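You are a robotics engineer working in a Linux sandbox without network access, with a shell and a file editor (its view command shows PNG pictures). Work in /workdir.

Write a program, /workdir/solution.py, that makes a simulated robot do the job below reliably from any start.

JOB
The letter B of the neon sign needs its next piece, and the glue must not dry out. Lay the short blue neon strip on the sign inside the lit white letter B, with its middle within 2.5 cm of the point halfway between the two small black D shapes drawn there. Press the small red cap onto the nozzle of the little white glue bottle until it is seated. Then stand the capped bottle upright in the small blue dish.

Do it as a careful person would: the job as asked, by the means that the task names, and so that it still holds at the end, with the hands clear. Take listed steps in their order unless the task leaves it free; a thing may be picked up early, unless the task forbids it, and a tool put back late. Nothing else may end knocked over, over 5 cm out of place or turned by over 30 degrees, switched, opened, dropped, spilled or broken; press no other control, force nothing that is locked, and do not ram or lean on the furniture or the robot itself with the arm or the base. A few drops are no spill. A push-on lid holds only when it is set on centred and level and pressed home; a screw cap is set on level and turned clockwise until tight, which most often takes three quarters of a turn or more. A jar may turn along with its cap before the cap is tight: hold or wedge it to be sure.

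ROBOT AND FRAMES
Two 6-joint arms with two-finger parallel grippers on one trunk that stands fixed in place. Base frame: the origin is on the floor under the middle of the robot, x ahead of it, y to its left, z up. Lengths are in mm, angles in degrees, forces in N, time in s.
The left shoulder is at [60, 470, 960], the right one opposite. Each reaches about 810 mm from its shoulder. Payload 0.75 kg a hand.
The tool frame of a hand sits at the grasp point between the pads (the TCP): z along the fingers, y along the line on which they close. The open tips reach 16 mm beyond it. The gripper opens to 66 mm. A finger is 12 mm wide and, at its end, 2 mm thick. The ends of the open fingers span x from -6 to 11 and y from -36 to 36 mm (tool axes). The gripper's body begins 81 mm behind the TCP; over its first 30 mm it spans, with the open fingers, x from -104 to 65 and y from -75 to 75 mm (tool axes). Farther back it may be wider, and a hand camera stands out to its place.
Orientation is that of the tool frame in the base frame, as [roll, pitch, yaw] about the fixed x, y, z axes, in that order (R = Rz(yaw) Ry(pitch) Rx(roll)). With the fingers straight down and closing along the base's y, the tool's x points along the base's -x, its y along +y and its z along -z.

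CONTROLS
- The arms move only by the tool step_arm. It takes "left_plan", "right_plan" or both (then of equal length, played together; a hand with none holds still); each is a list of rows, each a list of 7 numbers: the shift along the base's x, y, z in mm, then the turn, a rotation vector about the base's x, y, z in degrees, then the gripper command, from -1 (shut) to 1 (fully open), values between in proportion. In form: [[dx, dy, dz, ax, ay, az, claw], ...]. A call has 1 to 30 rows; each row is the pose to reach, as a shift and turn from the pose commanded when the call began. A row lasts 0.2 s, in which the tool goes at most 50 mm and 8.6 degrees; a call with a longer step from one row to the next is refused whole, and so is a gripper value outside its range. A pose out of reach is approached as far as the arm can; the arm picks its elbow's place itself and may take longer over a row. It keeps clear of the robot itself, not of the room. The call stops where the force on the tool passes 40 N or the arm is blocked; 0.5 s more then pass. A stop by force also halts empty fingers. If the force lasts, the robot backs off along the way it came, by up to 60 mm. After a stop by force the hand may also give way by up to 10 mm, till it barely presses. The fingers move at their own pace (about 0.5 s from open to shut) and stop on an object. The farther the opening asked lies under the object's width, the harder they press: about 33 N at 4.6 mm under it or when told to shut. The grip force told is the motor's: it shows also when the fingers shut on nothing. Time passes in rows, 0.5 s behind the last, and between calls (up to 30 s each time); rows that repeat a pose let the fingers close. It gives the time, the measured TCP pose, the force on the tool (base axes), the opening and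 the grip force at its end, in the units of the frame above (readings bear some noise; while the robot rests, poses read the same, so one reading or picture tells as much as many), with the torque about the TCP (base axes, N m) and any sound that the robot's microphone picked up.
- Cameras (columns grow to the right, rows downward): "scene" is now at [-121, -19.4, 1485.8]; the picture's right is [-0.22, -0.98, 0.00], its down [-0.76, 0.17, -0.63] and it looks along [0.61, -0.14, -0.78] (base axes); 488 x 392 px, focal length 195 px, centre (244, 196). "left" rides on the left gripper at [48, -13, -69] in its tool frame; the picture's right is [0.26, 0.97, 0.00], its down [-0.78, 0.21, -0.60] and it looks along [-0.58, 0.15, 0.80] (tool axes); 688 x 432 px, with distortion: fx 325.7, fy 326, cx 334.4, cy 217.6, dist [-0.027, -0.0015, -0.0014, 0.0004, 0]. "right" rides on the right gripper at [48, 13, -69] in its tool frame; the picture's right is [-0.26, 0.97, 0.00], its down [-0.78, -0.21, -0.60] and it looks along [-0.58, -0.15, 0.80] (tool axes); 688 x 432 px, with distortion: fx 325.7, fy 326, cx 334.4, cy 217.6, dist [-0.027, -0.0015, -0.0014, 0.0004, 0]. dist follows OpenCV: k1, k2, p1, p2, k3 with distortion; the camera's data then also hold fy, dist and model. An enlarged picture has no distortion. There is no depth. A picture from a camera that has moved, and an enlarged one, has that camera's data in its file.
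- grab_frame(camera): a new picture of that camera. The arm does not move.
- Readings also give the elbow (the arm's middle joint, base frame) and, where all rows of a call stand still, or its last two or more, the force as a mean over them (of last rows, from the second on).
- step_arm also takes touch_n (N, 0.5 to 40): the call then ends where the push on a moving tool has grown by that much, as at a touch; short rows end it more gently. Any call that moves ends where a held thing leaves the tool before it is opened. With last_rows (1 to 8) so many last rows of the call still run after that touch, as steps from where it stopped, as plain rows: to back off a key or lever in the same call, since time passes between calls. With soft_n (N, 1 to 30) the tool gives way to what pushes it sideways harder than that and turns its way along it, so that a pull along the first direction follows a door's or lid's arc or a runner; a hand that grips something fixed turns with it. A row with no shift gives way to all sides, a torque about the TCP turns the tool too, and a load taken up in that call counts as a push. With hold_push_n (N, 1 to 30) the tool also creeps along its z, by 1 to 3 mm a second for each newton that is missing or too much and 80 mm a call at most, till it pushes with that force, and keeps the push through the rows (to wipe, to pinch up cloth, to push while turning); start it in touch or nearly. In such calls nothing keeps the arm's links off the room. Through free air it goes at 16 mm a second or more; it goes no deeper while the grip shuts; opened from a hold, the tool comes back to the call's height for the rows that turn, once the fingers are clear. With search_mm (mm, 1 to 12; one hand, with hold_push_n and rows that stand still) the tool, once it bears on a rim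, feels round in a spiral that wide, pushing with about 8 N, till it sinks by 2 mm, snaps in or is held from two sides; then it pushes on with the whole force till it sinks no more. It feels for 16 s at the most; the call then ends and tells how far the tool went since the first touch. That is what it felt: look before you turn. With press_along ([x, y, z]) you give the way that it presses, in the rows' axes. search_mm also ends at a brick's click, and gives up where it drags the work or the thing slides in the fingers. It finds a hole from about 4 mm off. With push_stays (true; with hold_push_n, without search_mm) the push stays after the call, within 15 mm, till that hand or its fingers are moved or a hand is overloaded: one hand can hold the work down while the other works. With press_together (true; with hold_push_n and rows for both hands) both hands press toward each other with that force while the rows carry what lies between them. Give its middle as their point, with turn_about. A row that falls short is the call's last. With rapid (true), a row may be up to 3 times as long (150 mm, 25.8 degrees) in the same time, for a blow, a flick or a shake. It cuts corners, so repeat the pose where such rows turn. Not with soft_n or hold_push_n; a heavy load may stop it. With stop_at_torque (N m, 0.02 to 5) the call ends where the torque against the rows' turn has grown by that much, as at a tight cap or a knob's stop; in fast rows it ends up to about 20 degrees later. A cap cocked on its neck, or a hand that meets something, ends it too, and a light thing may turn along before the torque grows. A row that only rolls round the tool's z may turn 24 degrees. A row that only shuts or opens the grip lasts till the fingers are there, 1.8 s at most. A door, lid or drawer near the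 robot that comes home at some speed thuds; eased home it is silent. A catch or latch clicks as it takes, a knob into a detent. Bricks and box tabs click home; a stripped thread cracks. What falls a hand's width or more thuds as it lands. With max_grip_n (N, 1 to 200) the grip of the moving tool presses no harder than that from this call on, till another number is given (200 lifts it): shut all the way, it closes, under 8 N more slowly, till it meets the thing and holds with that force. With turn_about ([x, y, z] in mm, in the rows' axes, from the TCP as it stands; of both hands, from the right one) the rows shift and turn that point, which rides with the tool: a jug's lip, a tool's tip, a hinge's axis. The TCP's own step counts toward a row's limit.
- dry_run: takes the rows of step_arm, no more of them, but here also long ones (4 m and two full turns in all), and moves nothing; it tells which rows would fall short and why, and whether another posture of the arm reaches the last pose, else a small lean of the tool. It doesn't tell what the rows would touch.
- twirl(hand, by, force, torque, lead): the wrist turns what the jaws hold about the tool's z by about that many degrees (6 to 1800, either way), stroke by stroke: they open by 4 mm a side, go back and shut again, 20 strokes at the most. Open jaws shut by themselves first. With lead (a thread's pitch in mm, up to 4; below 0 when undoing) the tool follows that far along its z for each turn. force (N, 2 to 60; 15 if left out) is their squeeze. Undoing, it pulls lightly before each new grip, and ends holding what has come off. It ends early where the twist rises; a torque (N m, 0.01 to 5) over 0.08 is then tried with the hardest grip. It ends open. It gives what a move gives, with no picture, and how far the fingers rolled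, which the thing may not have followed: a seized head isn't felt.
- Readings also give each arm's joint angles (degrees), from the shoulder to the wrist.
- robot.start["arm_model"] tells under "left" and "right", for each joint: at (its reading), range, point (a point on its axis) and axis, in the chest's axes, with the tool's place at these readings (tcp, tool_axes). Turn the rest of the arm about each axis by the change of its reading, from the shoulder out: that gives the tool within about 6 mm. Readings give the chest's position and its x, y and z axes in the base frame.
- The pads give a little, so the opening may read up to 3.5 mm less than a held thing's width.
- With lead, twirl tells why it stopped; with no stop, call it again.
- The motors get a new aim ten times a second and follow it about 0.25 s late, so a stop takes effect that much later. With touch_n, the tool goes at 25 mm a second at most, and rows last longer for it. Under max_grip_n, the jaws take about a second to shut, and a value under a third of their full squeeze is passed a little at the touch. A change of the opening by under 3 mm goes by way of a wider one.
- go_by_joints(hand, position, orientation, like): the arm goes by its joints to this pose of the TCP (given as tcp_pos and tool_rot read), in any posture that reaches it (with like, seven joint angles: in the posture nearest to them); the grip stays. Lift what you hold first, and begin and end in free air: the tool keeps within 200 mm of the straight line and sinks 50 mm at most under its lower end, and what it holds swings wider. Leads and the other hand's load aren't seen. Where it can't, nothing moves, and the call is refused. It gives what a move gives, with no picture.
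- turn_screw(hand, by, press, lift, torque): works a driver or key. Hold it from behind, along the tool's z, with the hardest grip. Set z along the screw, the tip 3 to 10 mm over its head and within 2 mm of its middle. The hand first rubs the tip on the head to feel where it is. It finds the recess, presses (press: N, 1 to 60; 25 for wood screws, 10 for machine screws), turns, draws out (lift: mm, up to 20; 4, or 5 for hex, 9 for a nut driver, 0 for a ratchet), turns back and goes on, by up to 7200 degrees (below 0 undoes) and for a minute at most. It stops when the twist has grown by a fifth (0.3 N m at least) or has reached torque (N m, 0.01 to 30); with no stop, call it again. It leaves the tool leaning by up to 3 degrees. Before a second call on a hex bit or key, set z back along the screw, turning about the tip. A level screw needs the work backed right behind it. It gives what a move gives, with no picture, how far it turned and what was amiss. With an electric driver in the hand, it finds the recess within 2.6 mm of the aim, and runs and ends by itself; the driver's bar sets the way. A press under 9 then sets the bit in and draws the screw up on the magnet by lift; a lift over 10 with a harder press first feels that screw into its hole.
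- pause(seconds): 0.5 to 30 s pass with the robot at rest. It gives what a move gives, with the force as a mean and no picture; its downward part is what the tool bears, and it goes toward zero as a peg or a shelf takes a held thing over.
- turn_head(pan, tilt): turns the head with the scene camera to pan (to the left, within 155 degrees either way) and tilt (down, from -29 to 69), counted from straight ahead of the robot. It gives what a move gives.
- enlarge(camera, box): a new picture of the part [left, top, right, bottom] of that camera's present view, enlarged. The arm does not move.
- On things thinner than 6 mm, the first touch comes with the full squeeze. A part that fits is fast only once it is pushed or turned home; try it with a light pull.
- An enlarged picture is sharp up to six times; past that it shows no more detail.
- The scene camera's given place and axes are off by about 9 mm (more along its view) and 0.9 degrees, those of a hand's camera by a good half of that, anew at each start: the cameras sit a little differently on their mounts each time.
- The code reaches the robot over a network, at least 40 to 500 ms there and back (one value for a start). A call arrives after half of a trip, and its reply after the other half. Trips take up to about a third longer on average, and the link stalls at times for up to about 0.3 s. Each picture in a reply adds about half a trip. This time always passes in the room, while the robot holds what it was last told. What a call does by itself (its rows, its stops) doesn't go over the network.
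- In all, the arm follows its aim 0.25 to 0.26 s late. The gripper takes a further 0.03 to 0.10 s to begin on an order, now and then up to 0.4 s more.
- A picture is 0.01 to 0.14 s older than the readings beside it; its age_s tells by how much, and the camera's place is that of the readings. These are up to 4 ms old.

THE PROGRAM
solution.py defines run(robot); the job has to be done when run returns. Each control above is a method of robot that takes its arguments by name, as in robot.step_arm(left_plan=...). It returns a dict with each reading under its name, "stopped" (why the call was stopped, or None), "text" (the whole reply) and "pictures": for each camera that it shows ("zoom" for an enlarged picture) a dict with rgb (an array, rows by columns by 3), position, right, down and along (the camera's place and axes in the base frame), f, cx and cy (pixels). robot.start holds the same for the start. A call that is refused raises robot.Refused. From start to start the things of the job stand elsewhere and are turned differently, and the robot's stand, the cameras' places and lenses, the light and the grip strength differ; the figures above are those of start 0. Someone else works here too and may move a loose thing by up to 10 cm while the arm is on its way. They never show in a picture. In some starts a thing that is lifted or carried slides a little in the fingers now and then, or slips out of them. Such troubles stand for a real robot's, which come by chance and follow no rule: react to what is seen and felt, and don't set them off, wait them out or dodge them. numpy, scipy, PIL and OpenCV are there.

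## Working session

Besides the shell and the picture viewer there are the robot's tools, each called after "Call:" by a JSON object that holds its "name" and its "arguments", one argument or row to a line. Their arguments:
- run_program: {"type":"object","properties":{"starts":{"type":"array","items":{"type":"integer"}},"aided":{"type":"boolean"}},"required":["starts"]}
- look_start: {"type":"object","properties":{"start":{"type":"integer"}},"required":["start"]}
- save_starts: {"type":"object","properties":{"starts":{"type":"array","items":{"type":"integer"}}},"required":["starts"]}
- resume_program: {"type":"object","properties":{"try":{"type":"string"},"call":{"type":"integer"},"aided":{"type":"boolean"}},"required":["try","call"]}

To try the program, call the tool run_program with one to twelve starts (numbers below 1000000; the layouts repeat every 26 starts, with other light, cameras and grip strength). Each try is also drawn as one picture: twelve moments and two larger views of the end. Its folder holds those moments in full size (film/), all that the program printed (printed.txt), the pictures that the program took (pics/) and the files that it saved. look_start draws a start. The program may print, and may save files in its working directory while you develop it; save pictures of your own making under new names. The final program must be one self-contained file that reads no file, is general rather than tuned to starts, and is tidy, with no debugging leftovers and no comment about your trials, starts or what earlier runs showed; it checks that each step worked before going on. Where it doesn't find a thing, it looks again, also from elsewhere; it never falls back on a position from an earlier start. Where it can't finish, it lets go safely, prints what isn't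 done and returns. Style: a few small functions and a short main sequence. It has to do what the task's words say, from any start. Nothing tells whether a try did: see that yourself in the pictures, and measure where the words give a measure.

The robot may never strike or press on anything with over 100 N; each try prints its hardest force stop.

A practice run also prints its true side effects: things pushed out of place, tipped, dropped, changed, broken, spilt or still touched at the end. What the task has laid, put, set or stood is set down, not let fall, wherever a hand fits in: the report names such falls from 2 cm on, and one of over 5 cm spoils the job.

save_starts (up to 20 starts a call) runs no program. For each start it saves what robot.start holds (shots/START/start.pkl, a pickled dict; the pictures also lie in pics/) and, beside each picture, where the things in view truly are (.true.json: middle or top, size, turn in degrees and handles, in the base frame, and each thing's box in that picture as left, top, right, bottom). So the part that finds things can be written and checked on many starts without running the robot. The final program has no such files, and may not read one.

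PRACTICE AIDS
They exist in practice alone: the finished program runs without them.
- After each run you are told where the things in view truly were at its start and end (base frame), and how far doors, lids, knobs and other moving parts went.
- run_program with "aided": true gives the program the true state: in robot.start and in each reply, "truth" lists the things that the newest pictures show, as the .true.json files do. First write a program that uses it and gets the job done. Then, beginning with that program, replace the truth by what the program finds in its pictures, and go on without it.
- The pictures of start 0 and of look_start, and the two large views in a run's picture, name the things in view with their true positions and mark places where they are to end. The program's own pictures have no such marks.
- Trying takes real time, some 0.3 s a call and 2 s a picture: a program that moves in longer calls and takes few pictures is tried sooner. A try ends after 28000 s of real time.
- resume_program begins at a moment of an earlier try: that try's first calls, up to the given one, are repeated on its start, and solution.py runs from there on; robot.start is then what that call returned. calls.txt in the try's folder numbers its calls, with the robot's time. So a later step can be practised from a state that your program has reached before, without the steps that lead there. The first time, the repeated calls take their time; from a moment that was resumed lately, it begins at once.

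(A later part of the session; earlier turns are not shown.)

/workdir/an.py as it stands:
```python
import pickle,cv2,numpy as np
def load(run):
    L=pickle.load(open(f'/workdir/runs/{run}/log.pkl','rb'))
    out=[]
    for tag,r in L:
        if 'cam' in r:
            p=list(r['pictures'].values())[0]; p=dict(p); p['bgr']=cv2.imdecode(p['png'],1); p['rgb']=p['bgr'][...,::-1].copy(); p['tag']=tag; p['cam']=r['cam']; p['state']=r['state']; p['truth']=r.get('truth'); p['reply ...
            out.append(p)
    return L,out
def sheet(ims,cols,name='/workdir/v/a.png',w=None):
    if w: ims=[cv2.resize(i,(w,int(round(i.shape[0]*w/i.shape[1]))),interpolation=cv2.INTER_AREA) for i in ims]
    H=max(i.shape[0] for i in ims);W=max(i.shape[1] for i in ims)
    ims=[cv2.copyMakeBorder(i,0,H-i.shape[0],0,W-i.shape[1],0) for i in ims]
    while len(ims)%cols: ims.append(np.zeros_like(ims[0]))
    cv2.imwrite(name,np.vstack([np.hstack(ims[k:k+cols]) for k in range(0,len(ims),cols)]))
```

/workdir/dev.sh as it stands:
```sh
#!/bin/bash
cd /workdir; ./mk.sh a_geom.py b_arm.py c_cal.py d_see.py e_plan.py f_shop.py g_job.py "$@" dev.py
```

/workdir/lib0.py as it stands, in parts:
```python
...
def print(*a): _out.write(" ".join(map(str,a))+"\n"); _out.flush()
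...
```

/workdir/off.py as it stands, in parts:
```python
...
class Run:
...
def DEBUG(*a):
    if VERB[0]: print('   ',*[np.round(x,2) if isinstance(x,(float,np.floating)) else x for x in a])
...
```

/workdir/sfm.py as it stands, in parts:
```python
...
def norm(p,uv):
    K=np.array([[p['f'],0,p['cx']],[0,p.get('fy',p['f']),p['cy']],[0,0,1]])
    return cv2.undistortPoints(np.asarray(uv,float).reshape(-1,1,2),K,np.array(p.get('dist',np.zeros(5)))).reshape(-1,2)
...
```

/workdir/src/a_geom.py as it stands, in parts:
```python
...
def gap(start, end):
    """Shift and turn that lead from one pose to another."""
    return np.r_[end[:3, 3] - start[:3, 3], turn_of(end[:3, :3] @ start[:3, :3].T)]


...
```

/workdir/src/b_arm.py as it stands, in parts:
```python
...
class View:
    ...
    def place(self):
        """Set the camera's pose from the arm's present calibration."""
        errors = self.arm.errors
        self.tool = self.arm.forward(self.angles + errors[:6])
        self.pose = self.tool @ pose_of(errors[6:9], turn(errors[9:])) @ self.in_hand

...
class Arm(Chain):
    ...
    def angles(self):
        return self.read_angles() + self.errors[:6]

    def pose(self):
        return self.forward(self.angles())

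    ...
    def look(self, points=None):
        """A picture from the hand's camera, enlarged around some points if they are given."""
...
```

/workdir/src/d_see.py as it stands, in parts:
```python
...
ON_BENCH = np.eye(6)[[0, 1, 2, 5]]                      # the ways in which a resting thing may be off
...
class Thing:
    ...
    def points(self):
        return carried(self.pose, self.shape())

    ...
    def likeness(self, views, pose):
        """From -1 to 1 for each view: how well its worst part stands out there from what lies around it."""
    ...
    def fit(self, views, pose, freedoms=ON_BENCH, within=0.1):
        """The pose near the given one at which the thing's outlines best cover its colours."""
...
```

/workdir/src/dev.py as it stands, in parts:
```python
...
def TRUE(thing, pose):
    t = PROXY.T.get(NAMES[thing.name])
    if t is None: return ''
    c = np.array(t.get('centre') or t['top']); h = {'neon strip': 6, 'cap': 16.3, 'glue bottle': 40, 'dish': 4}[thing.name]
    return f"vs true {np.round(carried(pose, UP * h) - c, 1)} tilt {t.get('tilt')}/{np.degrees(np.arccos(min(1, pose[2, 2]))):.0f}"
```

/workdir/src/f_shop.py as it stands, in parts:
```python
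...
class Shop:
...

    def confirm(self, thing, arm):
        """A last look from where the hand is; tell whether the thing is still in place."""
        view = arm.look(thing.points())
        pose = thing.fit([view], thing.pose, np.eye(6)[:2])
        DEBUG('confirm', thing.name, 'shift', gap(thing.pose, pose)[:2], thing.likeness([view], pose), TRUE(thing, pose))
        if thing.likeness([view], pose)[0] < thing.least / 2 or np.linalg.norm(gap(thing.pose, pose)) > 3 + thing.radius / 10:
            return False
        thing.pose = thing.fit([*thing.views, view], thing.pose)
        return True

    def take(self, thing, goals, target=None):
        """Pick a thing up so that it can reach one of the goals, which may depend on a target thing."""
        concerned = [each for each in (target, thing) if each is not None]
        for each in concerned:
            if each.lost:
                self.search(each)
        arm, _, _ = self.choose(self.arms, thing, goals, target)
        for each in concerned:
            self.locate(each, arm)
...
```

View /workdir/v/a.png

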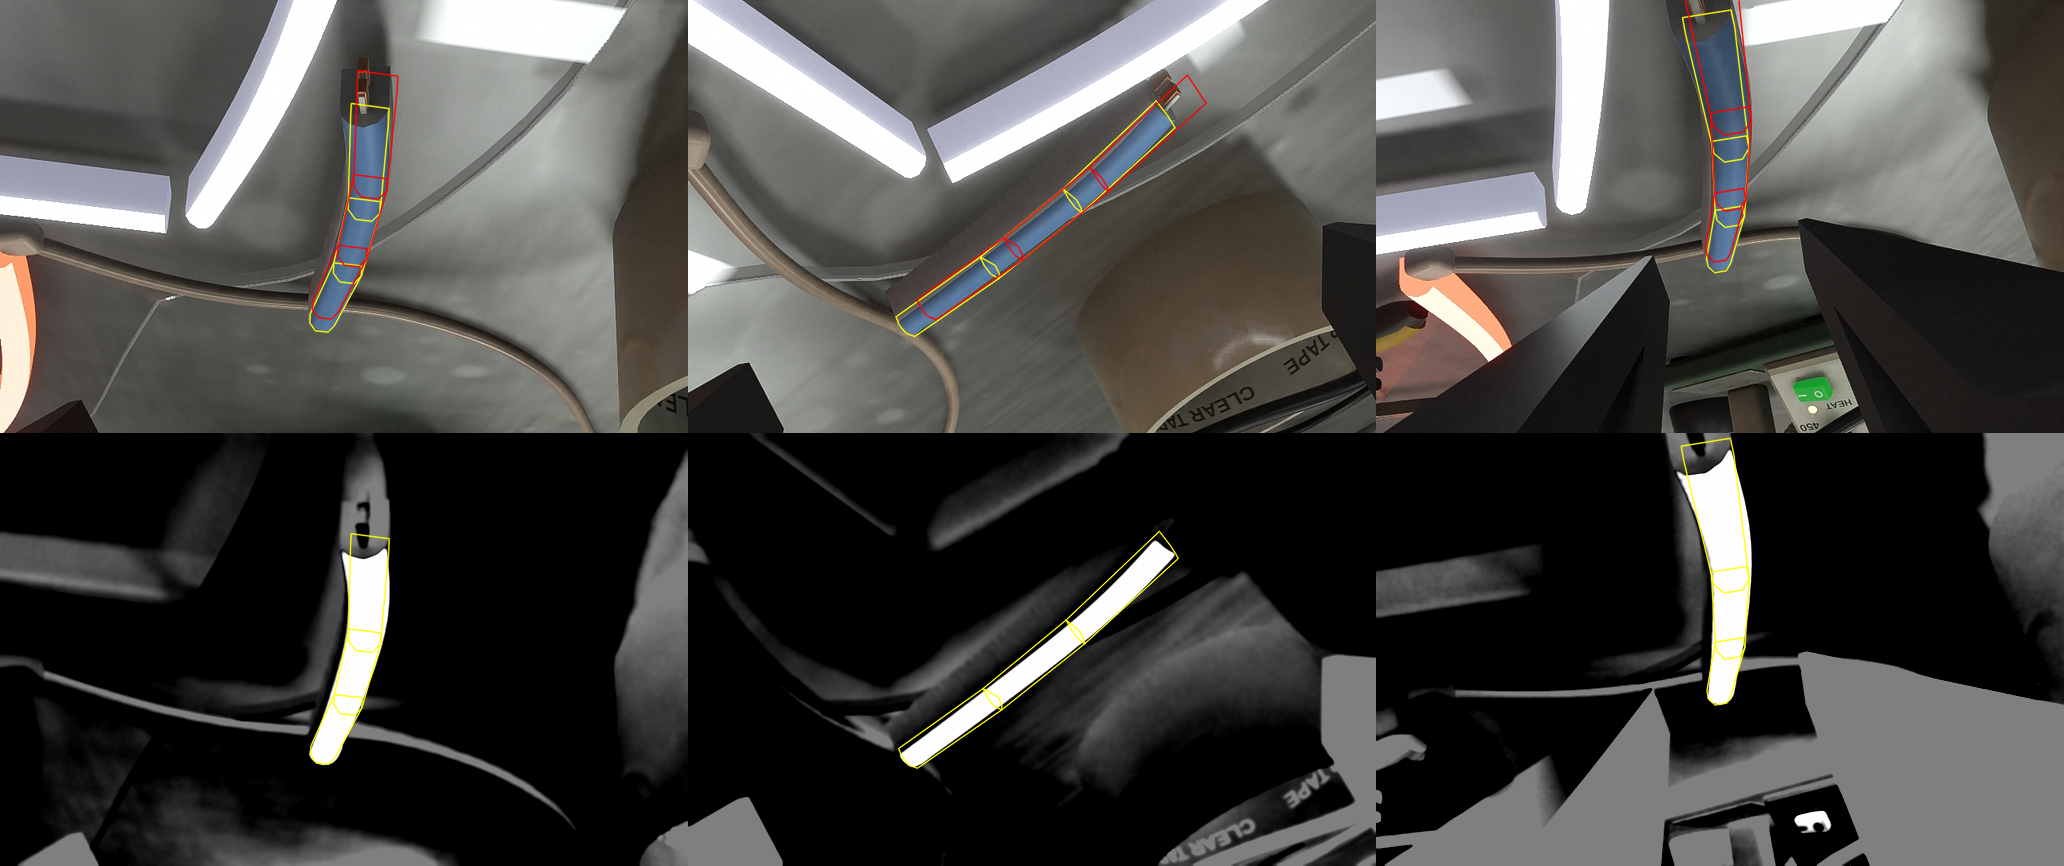

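```bash
cd /workdir && cat > t.py <<'E'
from off import *
r=Run('013_start0')
a=r.arms['left']
for n in list(range(110,132))+list(range(148,156)):
    name,kw,rep=r.log[n]
    if name!='step_arm': print(n,name); continue
    a.reply=rep; P=a.pose(); t={x['name']:x for x in rep.get('truth',[])}
    m=[m for m in r.moves if m['n']==n]
    print(n,len(kw['left_plan']),np.array(kw['left_plan'][-1]).round(1),'|',P[:3,3].round(1),a.angles().round(2),'F',rep['left_ft_force'],rep['left_width'], m[0]['lead'].round(2) if m else '', t.get('glue cap',{}).get('centre'))
E
python3 t.py
```

```text
110 11 [ 49.9 -13.9 -39.8  -2.9  14.5 -24.    0.2] | [378.2 -65.6 922.2] [58.57 42.05 55.22  2.59 59.07 -4.65] F [-11.0, 18.7, -1.2] 39.0 [ 0.18  0.82 -1.52 -1.47 -0.17  0.85] [380.0, -60.0, 866.0]
111 3 [ -3.4   3.  -26.7   1.2  -0.4  -0.1   0.2] | [379.4 -63.2 898.8] [58.66 42.88 58.11  1.56 55.65 -4.3 ] F [2.7, -2.9, 5.7] 39.0 [ 0.53  0.63 -0.63 -1.66 -0.3   1.23] [380.0, -60.0, 866.0]
112 enlarge
113 6 [ -1.5  -2.6 -18.1  -0.7   0.2  -0.7   0.2] | [377.8 -66.1 881.6] [58.73 43.83 59.89  2.4  52.37 -5.09] F [1.6, -3.2, 5.3] 39.0 [ 0.47  0.65 -0.56 -1.74 -0.38  1.27] [380.0, -60.0, 866.0]
114 5 [ 5.   3.2 -9.5  0.2 -0.4  0.9  0.2] | [380.4 -64.  871.7] [58.7  44.4  60.73  1.34 51.07 -4.39] F [-1.5, 3.8, 3.9] 39.0 [ 0.18  0.65 -0.58 -1.6  -0.45  1.56] [380.0, -60.0, 866.0]
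115 5 [-1.4 -1.1 -7.9 -0.4  0.6 -0.4  0.2] | [379.8 -64.4 866.7] [58.55 44.6  61.41  2.25 49.98 -4.69] F [-0.7, 1.8, 9.3] 39.0 [ 0.22  0.98 -0.7  -1.46 -0.55  1.1 ] [380.0, -60.0, 866.0]
116 3 [ 0.  0.  0.  0. -0.  0. -1.] | [385.  -62.7 866.7] [58.07 44.56 61.66  2.21 49.25 -5.17] F [7.8, -8.7, 11.5] 18.4  [385.0, -57.0, 868.0]
117 11 [  9.1   2.1 116.5  -2.7  -2.    1.6  -1. ] | [388.1 -63.7 950.3] [57.88 41.61 50.85  1.9  63.   -4.51] F [0.0, -0.1, -8.4] 18.4 [ 0.29 -2.26 -0.34 -1.6  -0.43  1.48] [389.0, -57.0, 951.0]
118 14 [ 42.  111.3  11.6   0.3   0.3   9.7  -1. ] | [432.8  46.6 971.8] [48.13 25.92 73.82  1.71 55.52 -4.24] F [12.3, -14.8, 0.8] 18.4 [ 0.35 -1.81  0.22 -1.64 -0.81  1.7 ] [432.0, 53.0, 972.0]
119 enlarge
120 enlarge
121 3 [ -1.9  -4.1 -34.    1.7   1.5   0.9  -1. ] | [431.9  47.5 959.6] [48.3  26.11 75.87  1.21 53.21 -2.75] F [2.3, -1.8, 6.5] 18.4 [ 0.81  1.04 -0.81 -1.89 -0.24  2.14] [431.0, 54.0, 960.0]
122 3 [ 3.  -4.3 -3.4 -0.3 -0.3  0.2 -1. ] | [432.8  44.5 951. ] [48.63 27.38 75.33  0.52 53.   -1.6 ] F [-10.5, 13.5, -1.8] 18.4 [ 0.6   0.74 -1.07 -1.44 -0.62  1.4 ] [432.0, 51.0, 951.0]
123 3 [ -0.1   4.3 -10.3   0.    0.6  -0.5  -1. ] | [434.   43.8 945.5] [48.34 27.67 76.05  1.42 51.6  -2.61] F [0.4, -2.6, 5.8] 18.4 [ 0.33  0.47  0.06 -1.44 -0.76  1.16] [433.0, 50.0, 946.0]
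124 3 [-2.1  0.3 -8.2  0.4 -0.4  0.  -1. ] | [433.9  46.4 937.3] [48.41 27.68 77.67  0.56 49.93 -2.17] F [2.6, -1.7, 5.9] 18.4 [ 0.62  0.62 -0.18 -1.43 -0.53  1.44] [433.0, 53.0, 937.0]
125 3 [-1.9 -1.9 -7.3 -0.3  0.6 -0.5 -1. ] | [431.8  44.2 930.2] [48.45 28.15 78.28  1.59 48.9  -2.84] F [2.5, -1.8, 5.2] 18.4 [ 0.6   0.68 -0.29 -1.56 -0.4   1.37] [431.0, 51.0, 930.0]
126 3 [ 3.3  2.8 -5.9  0.4 -0.4  0.7 -1. ] | [432.5  45.4 924.4] [48.43 28.55 78.67  1.17 48.38 -2.6 ] F [1.4, -3.1, 5.4] 18.4 [ 0.44  0.69 -0.2  -2.13 -0.71  2.03] [432.0, 52.0, 925.0]
127 5 [ 0.9  0.2 -6.3 -0.1 -0.2  0.1 -1. ] | [435.4  45.5 922.5] [48.33 28.64 79.1   0.72 47.15 -2.07] F [1.3, -2.3, 9.0] 18.4 [ 0.47  0.98  0.06 -1.8  -0.74  1.63] [435.0, 52.0, 923.0]
128 3 [-3.3  2.3 -5.9  1.   1.  -0.2 -1. ] | [432.9  46.3 918.6] [48.39 28.68 79.7   0.98 46.94 -2.09] F [1.1, -2.0, 6.6] 18.4  [432.0, 53.0, 919.0]
129 3 [-1.6  1.7 -5.8  0.9  0.7 -0.2 -1. ] | [432.3  47.4 916.9] [48.35 28.84 79.62  1.04 47.42 -2.85] F [3.9, -3.8, 10.6] 18.4  [431.0, 54.0, 917.0]
130 2 [ 4.1 -1.9 10.5 -1.4 -1.4  0.1 -1. ] | [432.9  47.3 916.8] [48.37 28.83 79.71  0.83 47.12 -2.78] F [2.9, -5.6, 6.9] 18.4  [432.0, 54.0, 917.0]
131 3 [ 0.   0.   0.   0.   0.  -0.   0.1] | [432.1  48.7 914.6] [48.3  28.79 80.16  0.94 46.93 -2.64] F [2.9, -4.1, 4.4] 35.4  [431.0, 53.0, 917.0]
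148 enlarge
149 12 [  1.2   2.1 -52.4  -0.1   1.1   0.5   0.5] | [433.2  46.  897.1] [48.71 37.66 65.63 -0.23 64.48  1.25] F [2.2, -3.3, 5.5] 51.4 [ 0.24  0.93 -0.82 -1.01  0.07  0.95] [431.0, 53.0, 917.0]
150 4 [-0.2 -3.6 -7.5  0.2 -0.1 -0.8  0.5] | [433.5  45.1 888.2] [48.71 38.63 65.58 -0.09 63.94  0.93] F [-1.3, 2.7, 4.5] 51.4 [ 0.53  0.97 -1.12 -1.28 -0.03  0.85] [431.0, 53.0, 917.0]
151 5 [-0.7  0.6 -9.7  0.3 -0.2  0.3  0.5] | [433.9  45.2 878.3] [48.78 39.46 65.98 -0.45 63.    1.09] F [-1.7, 3.4, 4.7] 51.4 [ 0.62  0.64 -0.54 -1.43 -0.4   1.4 ] [431.0, 53.0, 917.0]
152 3 [ 0.  0.  0. -0. -0.  0. -1.] | [434.4  44.5 877.8] [48.83 39.53 65.97 -0.57 62.74  1.2 ] F [-0.6, 0.8, 3.7] 29.8  [431.0, 53.0, 917.0]
153 6 [ 3.3 -2.8 67.9 -1.7 -1.8  0.2 -1. ] | [435.7  42.9 919.4] [48.88 38.02 60.55 -0.66 69.78  1.08] F [3.8, -2.6, -7.2] 29.8 [ 0.58 -1.82 -0.99 -1.38  0.16  1.09] [433.0, 52.0, 959.0]
154 16 [-43.8 136.8  -9.3  -0.    0.5   7.2  -1. ] | [393.1 176.8 925.9] [ 41.54  13.04 100.06  -0.5   54.76   1.7 ] F [11.1, -11.9, -0.7] 29.8 [ 0.53 -1.21  0.37 -1.78 -0.99  1.72] [388.0, 185.0, 964.0]
155 2 [ -4.   -2.  -26.6   1.9   1.8  -0.5  -1. ] | [390.4 176.  913.5] [ 42.05  14.04 101.09  -1.07  53.34   2.09] F [0.9, 1.0, 4.6] 29.8 [ 0.65  0.92 -0.01 -1.51 -0.74  1.68] [385.0, 184.0, 952.0]
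```

```bash
cd /workdir && python3 - <<'E'
import re
s=open('src/f_shop.py').read()
a=s.index("    def confirm(self"); b=s.index("    def take(self")
s=s[:a]+'''    def confirm(self, thing, arm):
        """A last look from where the hand is; tell whether the thing is still in place."""
        view = arm.look(thing.points())
        pose = thing.fit([*thing.views, view], thing.pose)
        here, elsewhere = (thing.likeness([view], each)[0] for each in (pose, thing.fit([view], pose, ON_BENCH[:2])))
        DEBUG('confirm', thing.name, 'shift', gap(thing.pose, pose)[:3], here, elsewhere, TRUE(thing, pose))
        if here < max(thing.least / 2, elsewhere - 0.12) or np.linalg.norm(gap(thing.pose, pose)[:3]) > 5:
            return False
        thing.pose = pose
        return True

'''+s[b:]
open('src/f_shop.py','w').write(s)
E
./dev.sh
```

```text
(no output)
```

Call:
{"name": "run_program", "arguments": {
  "starts": [0,1,2,3,4,5],
  "aided": true
}}

```text
start 0: the program ran to its end; ended at 370 s after 166 calls; force stops 0; side effects: none; picture: runs/014_start0/film.png
truly, at the start (base frame, mm): blue neon piece middle [578.0, -20.0, 860.0], turned 0.0 degrees; neon sign middle [578.0, -426.0, 857.0], turned -90.0 degrees; glue bottle middle [432.0, 52.0, 890.0], turned 13.0 degrees; dish for end caps top [388.0, 183.0, 854.0], turned 82.0 degrees; glue cap middle [380.0, -60.0, 866.0], turned -90.0 degrees; silicone end cap middle [350.0, -393.0, 857.0], turned -120.0 degrees; nearly used up roll of clear tape middle [572.0, 78.0, 873.0], turned -90.0 degrees; short jack lead middle [579.0, 166.0, 852.0]; iron cord middle [617.0, 140.0, 888.0]; yellow and black pliers middle [622.0, -171.0, 859.0], turned -67.0 degrees; power jack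 with screw terminals middle [612.0, 171.0, 856.0], turned 160.0 degrees; tube of solder wire middle [500.0, 370.0, 857.0], turned -4.0 degrees; moving handle of the yellow and black pliers middle [637.0, -158.0, 859.0], turned to -0.0 degrees (shut 0.0, open 32.0)
truly, at the end (base frame, mm): neon sign middle [578.0, -426.0, 857.0], turned -90.0 degrees; glue bottle middle [388.0, 181.0, 894.0], turned 24.0 degrees; dish for end caps top [388.0, 183.0, 854.0], turned 82.0 degrees; glue cap middle [388.0, 181.0, 921.0], turned -61.0 degrees; silicone end cap middle [350.0, -393.0, 857.0], turned -120.0 degrees; grinding wheel middle [373.0, 545.0, 915.0], turned to 0.0 degrees (shut 0.0, open 360.0); neon flex end middle [360.0, -526.0, 865.0]; tube of solder wire middle [500.0, 370.0, 857.0], turned -4.0 degrees; longer bendable neon piece middle [534.0, -382.0, 860.0], turned -96.0 degrees; segment middle [533.0, -394.0, 860.0], turned to 0.0 degrees (shut -60.0, open 60.0); segment middle [532.0, -404.0, 860.0], turned to -0.0 degrees (shut -60.0, open 60.0); segment middle [531.0, -415.0, 860.0], turned to -0.0 degrees (shut -60.0, open 60.0); short jack lead middle [579.0, 166.0, 852.0]
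truly, parts that move: moving handle of the yellow and black pliers turns from 0 (shut) to 32 (open) degrees: -0 at the start, -0 to -0 on the way, 0 at the end; grinding wheel turns from 0 (shut) to 360 (open) degrees: 0 at the start, 0 to 0 on the way, 0 at the end; moving handle of the orange side pliers turns from 0 (shut) to 32 (open) degrees: 0 at the start, 0 to 0 on the way, 0 at the end; soldering station switch turns from -12 (shut) to 12 (open) degrees: 12 at the start, 12 to 12 on the way, 12 at the end; segment turns from -60 (shut) to 60 (open) degrees: 0 at the start, 0 to 0 on the way, 0 at the end; temperature dial turns from 0 (shut) to 270 (open) degrees: 180 at the start, 180 to 180 on the way, 180 at the end; segment turns from -60 (shut) to 60 (open) degrees: 0 at the start, 0 to 0 on the way, 0 at the end; segment turns from -60 (shut) to 60 (open) degrees: 0 at the start, 0 to 0 on the way, -0 at the end

start 1: the program ran to its end; ended at 269 s after 117 calls; force stops 0; side effects: none; picture: runs/014_start1/film.png
truly, at the start (base frame, mm): blue neon piece middle [528.0, 30.0, 860.0], turned 0.0 degrees; neon sign middle [528.0, -376.0, 857.0], turned -90.0 degrees; glue bottle middle [312.0, 112.0, 890.0], turned 177.0 degrees; dish for end caps top [344.0, 243.0, 854.0], turned -2.0 degrees; neon flex coil middle [444.0, -719.0, 888.0], turned -90.0 degrees; neon flex end middle [311.0, -476.0, 865.0]; glue cap middle [330.0, -10.0, 866.0], turned -90.0 degrees; nearly used up roll of clear tape middle [522.0, 128.0, 873.0], turned -90.0 degrees; yellow bottle top middle [526.0, 148.0, 855.0], turned -90.0 degrees; short jack lead middle [529.0, 216.0, 852.0]; iron cord middle [567.0, 190.0, 888.0]; power jack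 with screw terminals middle [562.0, 221.0, 856.0], turned 160.0 degrees; tube of solder wire middle [450.0, 420.0, 857.0], turned -4.0 degrees; battery strip tester middle [390.0, -980.0, 870.0], turned -90.0 degrees; orange side pliers middle [605.0, 272.0, 855.0], turned 11.0 degrees; segment middle [481.0, -364.0, 860.0], turned to 0.0 degrees (shut -60.0, open 60.0)
truly, at the end (base frame, mm): blue neon piece middle [462.0, -58.0, 860.0], turned -28.0 degrees; neon sign middle [528.0, -376.0, 857.0], turned -90.0 degrees; glue bottle middle [313.0, 112.0, 890.0], turned 177.0 degrees; dish for end caps top [344.0, 243.0, 854.0], turned -2.0 degrees; silicone end cap middle [301.0, -343.0, 857.0], turned -120.0 degrees; glue cap middle [313.0, 112.0, 917.0], turned -75.0 degrees; neon flex end middle [311.0, -476.0, 865.0]; tube of solder wire middle [450.0, 420.0, 857.0], turned -4.0 degrees; longer bendable neon piece middle [484.0, -332.0, 860.0], turned -96.0 degrees; segment middle [483.0, -344.0, 860.0], turned to -0.0 degrees (shut -60.0, open 60.0); segment middle [482.0, -354.0, 860.0], turned to -0.0 degrees (shut -60.0, open 60.0); segment middle [481.0, -364.0, 860.0], turned to 0.0 degrees (shut -60.0, open 60.0); grinding wheel middle [323.0, 595.0, 915.0], turned to 0.0 degrees (shut 0.0, open 360.0); short jack lead middle [529.0, 216.0, 852.0]; nearly used up roll of clear tape middle [522.0, 128.0, 873.0], turned -90.0 degrees; iron cord middle [567.0, 190.0, 888.0]
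truly, parts that move: segment turns from -60 (shut) to 60 (open) degrees: 0 at the start, 0 to 0 on the way, -0 at the end; grinding wheel turns from 0 (shut) to 360 (open) degrees: 0 at the start, 0 to 0 on the way, 0 at the end; tester switch turns from -12 (shut) to 12 (open) degrees: -12 at the start, -12 to -12 on the way, -12 at the end; moving handle of the orange side pliers turns from 0 (shut) to 32 (open) degrees: 0 at the start, 0 to 0 on the way, 0 at the end; moving handle of the yellow and black pliers turns from 0 (shut) to 32 (open) degrees: -0 at the start, -0 to -0 on the way, 0 at the end; soldering station switch turns from -12 (shut) to 12 (open) degrees: 12 at the start, 12 to 12 on the way, 12 at the end; segment turns from -60 (shut) to 60 (open) degrees: 0 at the start, 0 to 0 on the way, -0 at the end; segment turns from -60 (shut) to 60 (open) degrees: 0 at the start, 0 to 0 on the way, 0 at the end
Not done: cap bottle: there is no way to move the cap
Not done: stand bottle: the bottle has no cap on

start 2: the program ran to its end; ended at 308 s after 164 calls; force stops 0; side effects: none; picture: runs/014_start2/film.png
truly, at the start (base frame, mm): blue neon piece middle [578.0, -20.0, 860.0], turned 0.0 degrees; neon sign middle [578.0, -426.0, 857.0], turned -90.0 degrees; glue bottle middle [370.0, 59.0, 890.0], turned -30.0 degrees; dish for end caps top [394.0, 266.0, 854.0], turned -60.0 degrees; glue cap middle [380.0, -60.0, 866.0], turned -90.0 degrees; nearly used up roll of clear tape middle [572.0, 78.0, 873.0], turned -90.0 degrees; short jack lead middle [579.0, 166.0, 852.0]; iron cord middle [617.0, 140.0, 888.0]; tube of solder wire middle [500.0, 370.0, 857.0], turned -4.0 degrees; power jack with screw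 terminals middle [612.0, 171.0, 856.0], turned 160.0 degrees; silicone end cap middle [350.0, -393.0, 857.0], turned -120.0 degrees; orange side pliers middle [655.0, 222.0, 855.0], turned 11.0 degrees; moving handle of the orange side pliers middle [643.0, 242.0, 855.0], turned to 0.0 degrees (shut 0.0, open 32.0); yellow and black pliers middle [622.0, -171.0, 859.0], turned -67.0 degrees; grinding wheel middle [373.0, 545.0, 915.0], turned to 0.0 degrees (shut 0.0, open 360.0); cap of the black marker middle [538.0, 507.0, 986.0], turned -152.0 degrees
truly, at the end (base frame, mm): blue neon piece middle [499.0, -114.0, 860.0], turned 14.0 degrees; neon sign middle [578.0, -426.0, 857.0], turned -90.0 degrees; glue bottle middle [369.0, 62.0, 890.0], turned -28.0 degrees; dish for end caps top [394.0, 266.0, 854.0], turned -60.0 degrees; silicone end cap middle [350.0, -393.0, 857.0], turned -120.0 degrees; grinding wheel middle [373.0, 545.0, 915.0], turned to 0.0 degrees (shut 0.0, open 360.0); neon flex end middle [360.0, -526.0, 865.0]; glue cap middle [369.0, 62.0, 917.0], turned -73.0 degrees; tube of solder wire middle [500.0, 370.0, 857.0], turned -4.0 degrees; longer bendable neon piece middle [534.0, -382.0, 860.0], turned -96.0 degrees; segment middle [533.0, -394.0, 860.0], turned to 0.0 degrees (shut -60.0, open 60.0); segment middle [532.0, -404.0, 860.0], turned to 0.0 degrees (shut -60.0, open 60.0); segment middle [531.0, -415.0, 860.0], turned to 0.0 degrees (shut -60.0, open 60.0)
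truly, parts that move: moving handle of the orange side pliers turns from 0 (shut) to 32 (open) degrees: 0 at the start, 0 to 0 on the way, 0 at the end; grinding wheel turns from 0 (shut) to 360 (open) degrees: 0 at the start, 0 to 0 on the way, 0 at the end; moving handle of the yellow and black pliers turns from 0 (shut) to 32 (open) degrees: -0 at the start, -0 to -0 on the way, 0 at the end; soldering station switch turns from -12 (shut) to 12 (open) degrees: 12 at the start, 12 to 12 on the way, 12 at the end; temperature dial turns from 0 (shut) to 270 (open) degrees: 180 at the start, 180 to 180 on the way, 180 at the end; segment turns from -60 (shut) to 60 (open) degrees: 0 at the start, 0 to 0 on the way, 0 at the end; segment turns from -60 (shut) to 60 (open) degrees: 0 at the start, 0 to 0 on the way, 0 at the end; segment turns from -60 (shut) to 60 (open) degrees: 0 at the start, 0 to 0 on the way, 0 at the end
Not done: cap bottle: the cap cannot be found
Not done: stand bottle: the bottle has no cap on

start 3: the program ran to its end; ended at 326 s after 140 calls; force stops 0; side effects: none; picture: runs/014_start3/film.png
truly, at the start (base frame, mm): blue neon piece middle [528.0, 30.0, 860.0], turned 0.0 degrees; neon sign middle [528.0, -376.0, 857.0], turned -90.0 degrees; glue bottle middle [350.0, 107.0, 890.0], turned -41.0 degrees; dish for end caps top [361.0, 199.0, 854.0], turned -85.0 degrees; glue cap middle [330.0, -10.0, 866.0], turned -90.0 degrees; nearly used up roll of clear tape middle [522.0, 128.0, 873.0], turned -90.0 degrees; yellow bottle top middle [526.0, 148.0, 855.0], turned -90.0 degrees; short jack lead middle [529.0, 216.0, 852.0]; iron cord middle [567.0, 190.0, 888.0]; power jack with screw terminals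 middle [562.0, 221.0, 856.0], turned 160.0 degrees; tube of solder wire middle [450.0, 420.0, 857.0], turned -4.0 degrees; silicone end cap middle [300.0, -343.0, 857.0], turned -120.0 degrees; orange side pliers middle [605.0, 272.0, 855.0], turned 11.0 degrees; moving handle of the orange side pliers middle [593.0, 292.0, 855.0], turned to 0.0 degrees (shut 0.0, open 32.0); yellow and black pliers middle [572.0, -121.0, 859.0], turned -67.0 degrees; moving handle of the yellow and black pliers middle [587.0, -108.0, 859.0], turned to -0.0 degrees (shut 0.0, open 32.0)
truly, at the end (base frame, mm): blue neon piece middle [461.0, -57.0, 860.0], turned -26.0 degrees; neon sign middle [528.0, -376.0, 857.0], turned -90.0 degrees; glue bottle middle [361.0, 200.0, 894.0], turned -31.0 degrees; dish for end caps top [361.0, 199.0, 854.0], turned -85.0 degrees; glue cap middle [361.0, 200.0, 921.0], turned -61.0 degrees; silicone end cap middle [301.0, -343.0, 857.0], turned -120.0 degrees; neon flex end middle [311.0, -476.0, 865.0]; tube of solder wire middle [450.0, 420.0, 857.0], turned -4.0 degrees; segment middle [483.0, -344.0, 860.0], turned to 0.0 degrees (shut -60.0, open 60.0); segment middle [482.0, -354.0, 860.0], turned to 0.0 degrees (shut -60.0, open 60.0); longer bendable neon piece middle [484.0, -332.0, 860.0], turned -96.0 degrees; segment middle [481.0, -364.0, 860.0], turned to 0.0 degrees (shut -60.0, open 60.0); grinding wheel middle [323.0, 595.0, 915.0], turned to 0.0 degrees (shut 0.0, open 360.0); short jack lead middle [529.0, 216.0, 852.0]; nearly used up roll of clear tape middle [522.0, 128.0, 873.0], turned -90.0 degrees; iron cord middle [567.0, 190.0, 888.0]
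truly, parts that move: moving handle of the orange side pliers turns from 0 (shut) to 32 (open) degrees: 0 at the start, 0 to 0 on the way, 0 at the end; moving handle of the yellow and black pliers turns from 0 (shut) to 32 (open) degrees: -0 at the start, -0 to -0 on the way, 0 at the end; grinding wheel turns from 0 (shut) to 360 (open) degrees: 0 at the start, 0 to 0 on the way, 0 at the end; soldering station switch turns from -12 (shut) to 12 (open) degrees: 12 at the start, 12 to 12 on the way, 12 at the end; segment turns from -60 (shut) to 60 (open) degrees: 0 at the start, 0 to 0 on the way, 0 at the end; temperature dial turns from 0 (shut) to 270 (open) degrees: 180 at the start, 180 to 180 on the way, 180 at the end; moving handle of the black side pliers turns from 0 (shut) to 32 (open) degrees: 0 at the start, 0 to 0 on the way, 0 at the end; segment turns from -60 (shut) to 60 (open) degrees: 0 at the start, 0 to 0 on the way, 0 at the end

start 4: the program ran to its end; ended at 301 s after 155 calls; force stops 0; side effects: none; picture: runs/014_start4/film.png
truly, at the start (base frame, mm): blue neon piece middle [578.0, -120.0, 860.0], turned 0.0 degrees; neon sign middle [578.0, -526.0, 857.0], turned -90.0 degrees; glue bottle middle [373.0, 20.0, 890.0], turned -58.0 degrees; dish for end caps top [443.0, -16.0, 854.0], turned 91.0 degrees; glue cap middle [380.0, -160.0, 866.0], turned -90.0 degrees; nearly used up roll of clear tape middle [572.0, -22.0, 873.0], turned -90.0 degrees; short jack lead middle [579.0, 66.0, 852.0]; tube of solder wire middle [500.0, 270.0, 857.0], turned -4.0 degrees; iron cord middle [617.0, 40.0, 888.0]; power jack with screw terminals middle [612.0, 71.0, 856.0], turned 160.0 degrees; silicone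 end cap middle [350.0, -493.0, 857.0], turned -120.0 degrees; orange side pliers middle [655.0, 122.0, 855.0], turned 11.0 degrees; moving handle of the orange side pliers middle [643.0, 142.0, 855.0], turned to 0.0 degrees (shut 0.0, open 32.0); grinding wheel middle [373.0, 445.0, 915.0], turned to 0.0 degrees (shut 0.0, open 360.0); yellow and black pliers middle [622.0, -271.0, 859.0], turned -67.0 degrees; cap of the black marker middle [538.0, 407.0, 986.0], turned -152.0 degrees
truly, at the end (base frame, mm): blue neon piece middle [513.0, -208.0, 860.0], turned 13.0 degrees; neon sign middle [578.0, -526.0, 857.0], turned -90.0 degrees; glue bottle middle [375.0, 22.0, 890.0], turned -58.0 degrees; dish for end caps top [443.0, -16.0, 854.0], turned 91.0 degrees; grinding wheel middle [373.0, 445.0, 915.0], turned to 0.0 degrees (shut 0.0, open 360.0); silicone end cap middle [350.0, -493.0, 857.0], turned -120.0 degrees; cap of the black marker middle [538.0, 407.0, 986.0], turned -152.0 degrees; tube of solder wire middle [500.0, 270.0, 857.0], turned -4.0 degrees; glue cap middle [375.0, 22.0, 917.0], turned -59.0 degrees; cap of the green capped pen middle [588.0, 423.0, 1000.0], turned -169.0 degrees; white pen cup top [568.0, 388.0, 854.0], turned -90.0 degrees; neon flex end middle [361.0, -626.0, 865.0]; longer bendable neon piece middle [534.0, -482.0, 860.0], turned -96.0 degrees; segment middle [533.0, -494.0, 860.0], turned to 0.0 degrees (shut -60.0, open 60.0); yellow and black pliers middle [622.0, -271.0, 859.0], turned -67.0 degrees
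truly, parts that move: moving handle of the orange side pliers turns from 0 (shut) to 32 (open) degrees: 0 at the start, 0 to 0 on the way, 0 at the end; grinding wheel turns from 0 (shut) to 360 (open) degrees: 0 at the start, 0 to 0 on the way, 0 at the end; temperature dial turns from 0 (shut) to 270 (open) degrees: 180 at the start, 180 to 180 on the way, 180 at the end; soldering station switch turns from -12 (shut) to 12 (open) degrees: 12 at the start, 12 to 12 on the way, 12 at the end; moving handle of the yellow and black pliers turns from 0 (shut) to 32 (open) degrees: -0 at the start, -0 to -0 on the way, 0 at the end; segment turns from -60 (shut) to 60 (open) degrees: 0 at the start, 0 to 0 on the way, 0 at the end; moving handle of the black side pliers turns from 0 (shut) to 32 (open) degrees: 0 at the start, 0 to 0 on the way, 0 at the end; moving handle of the long nose pliers turns from 0 (shut) to 32 (open) degrees: 0 at the start, 0 to 0 on the way, 0 at the end
Not done: cap bottle: the cap cannot be found
Not done: stand bottle: the bottle has no cap on

start 5: the program ran to its end; ended at 249 s after 113 calls; force stops 0; side effects: none; picture: runs/014_start5/film.png
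truly, at the start (base frame, mm): blue neon piece middle [578.0, 80.0, 860.0], turned 0.0 degrees; neon sign middle [578.0, -326.0, 857.0], turned -90.0 degrees; glue bottle middle [408.0, 184.0, 890.0], turned -49.0 degrees; dish for end caps top [409.0, 277.0, 854.0], turned -18.0 degrees; neon flex coil middle [494.0, -669.0, 888.0], turned -90.0 degrees; neon flex end middle [360.0, -426.0, 865.0]; tube of solder wire middle [500.0, 470.0, 857.0], turned -4.0 degrees; short jack lead middle [579.0, 266.0, 852.0]; nearly used up roll of clear tape middle [572.0, 178.0, 873.0], turned -90.0 degrees; iron cord middle [617.0, 240.0, 888.0]; glue cap middle [380.0, 40.0, 866.0], turned -90.0 degrees; power jack with screw terminals middle [612.0, 271.0, 856.0], turned 160.0 degrees; battery strip tester middle [440.0, -930.0, 870.0], turned -90.0 degrees; cap of the black marker middle [538.0, 607.0, 986.0], turned -152.0 degrees; orange side pliers middle [655.0, 322.0, 855.0], turned 11.0 degrees; moving handle of the orange side pliers middle [643.0, 342.0, 855.0], turned to 0.0 degrees (shut 0.0, open 32.0)
truly, at the end (base frame, mm): blue neon piece middle [512.0, -10.0, 860.0], turned -22.0 degrees; neon sign middle [578.0, -326.0, 857.0], turned -90.0 degrees; glue bottle middle [408.0, 184.0, 890.0], turned -49.0 degrees; dish for end caps top [409.0, 277.0, 854.0], turned -18.0 degrees; silicone end cap middle [350.0, -293.0, 857.0], turned -120.0 degrees; neon flex end middle [360.0, -426.0, 865.0]; segment middle [531.0, -315.0, 860.0], turned to -0.0 degrees (shut -60.0, open 60.0); segment middle [532.0, -304.0, 860.0], turned to -0.0 degrees (shut -60.0, open 60.0); segment middle [533.0, -294.0, 860.0], turned to -0.0 degrees (shut -60.0, open 60.0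); glue cap middle [380.0, 40.0, 866.0], turned -90.0 degrees; longer bendable neon piece middle [534.0, -282.0, 860.0], turned -96.0 degrees; tube of solder wire middle [500.0, 470.0, 857.0], turned -4.0 degrees; grinding wheel middle [373.0, 645.0, 915.0], turned to 0.0 degrees (shut 0.0, open 360.0); short jack lead middle [579.0, 266.0, 852.0]; nearly used up roll of clear tape middle [572.0, 178.0, 873.0], turned -90.0 degrees; iron cord middle [617.0, 240.0, 888.0]
truly, parts that move: moving handle of the orange side pliers turns from 0 (shut) to 32 (open) degrees: 0 at the start, 0 to 0 on the way, 0 at the end; tester switch turns from -12 (shut) to 12 (open) degrees: -12 at the start, -12 to -12 on the way, -12 at the end; grinding wheel turns from 0 (shut) to 360 (open) degrees: 0 at the start, 0 to 0 on the way, 0 at the end; moving handle of the yellow and black pliers turns from 0 (shut) to 32 (open) degrees: -0 at the start, -0 to -0 on the way, 0 at the end; segment turns from -60 (shut) to 60 (open) degrees: 0 at the start, 0 to 0 on the way, -0 at the end; segment turns from -60 (shut) to 60 (open) degrees: 0 at the start, 0 to 0 on the way, -0 at the end; segment turns from -60 (shut) to 60 (open) degrees: 0 at the start, 0 to 0 on the way, -0 at the end; segment turns from -60 (shut) to 60 (open) degrees: 0 at the start, 0 to 0 on the way, -0 at the end
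Not done: cap bottle: the glue bottle cannot be found
Not done: stand bottle: the bottle has no cap on
```

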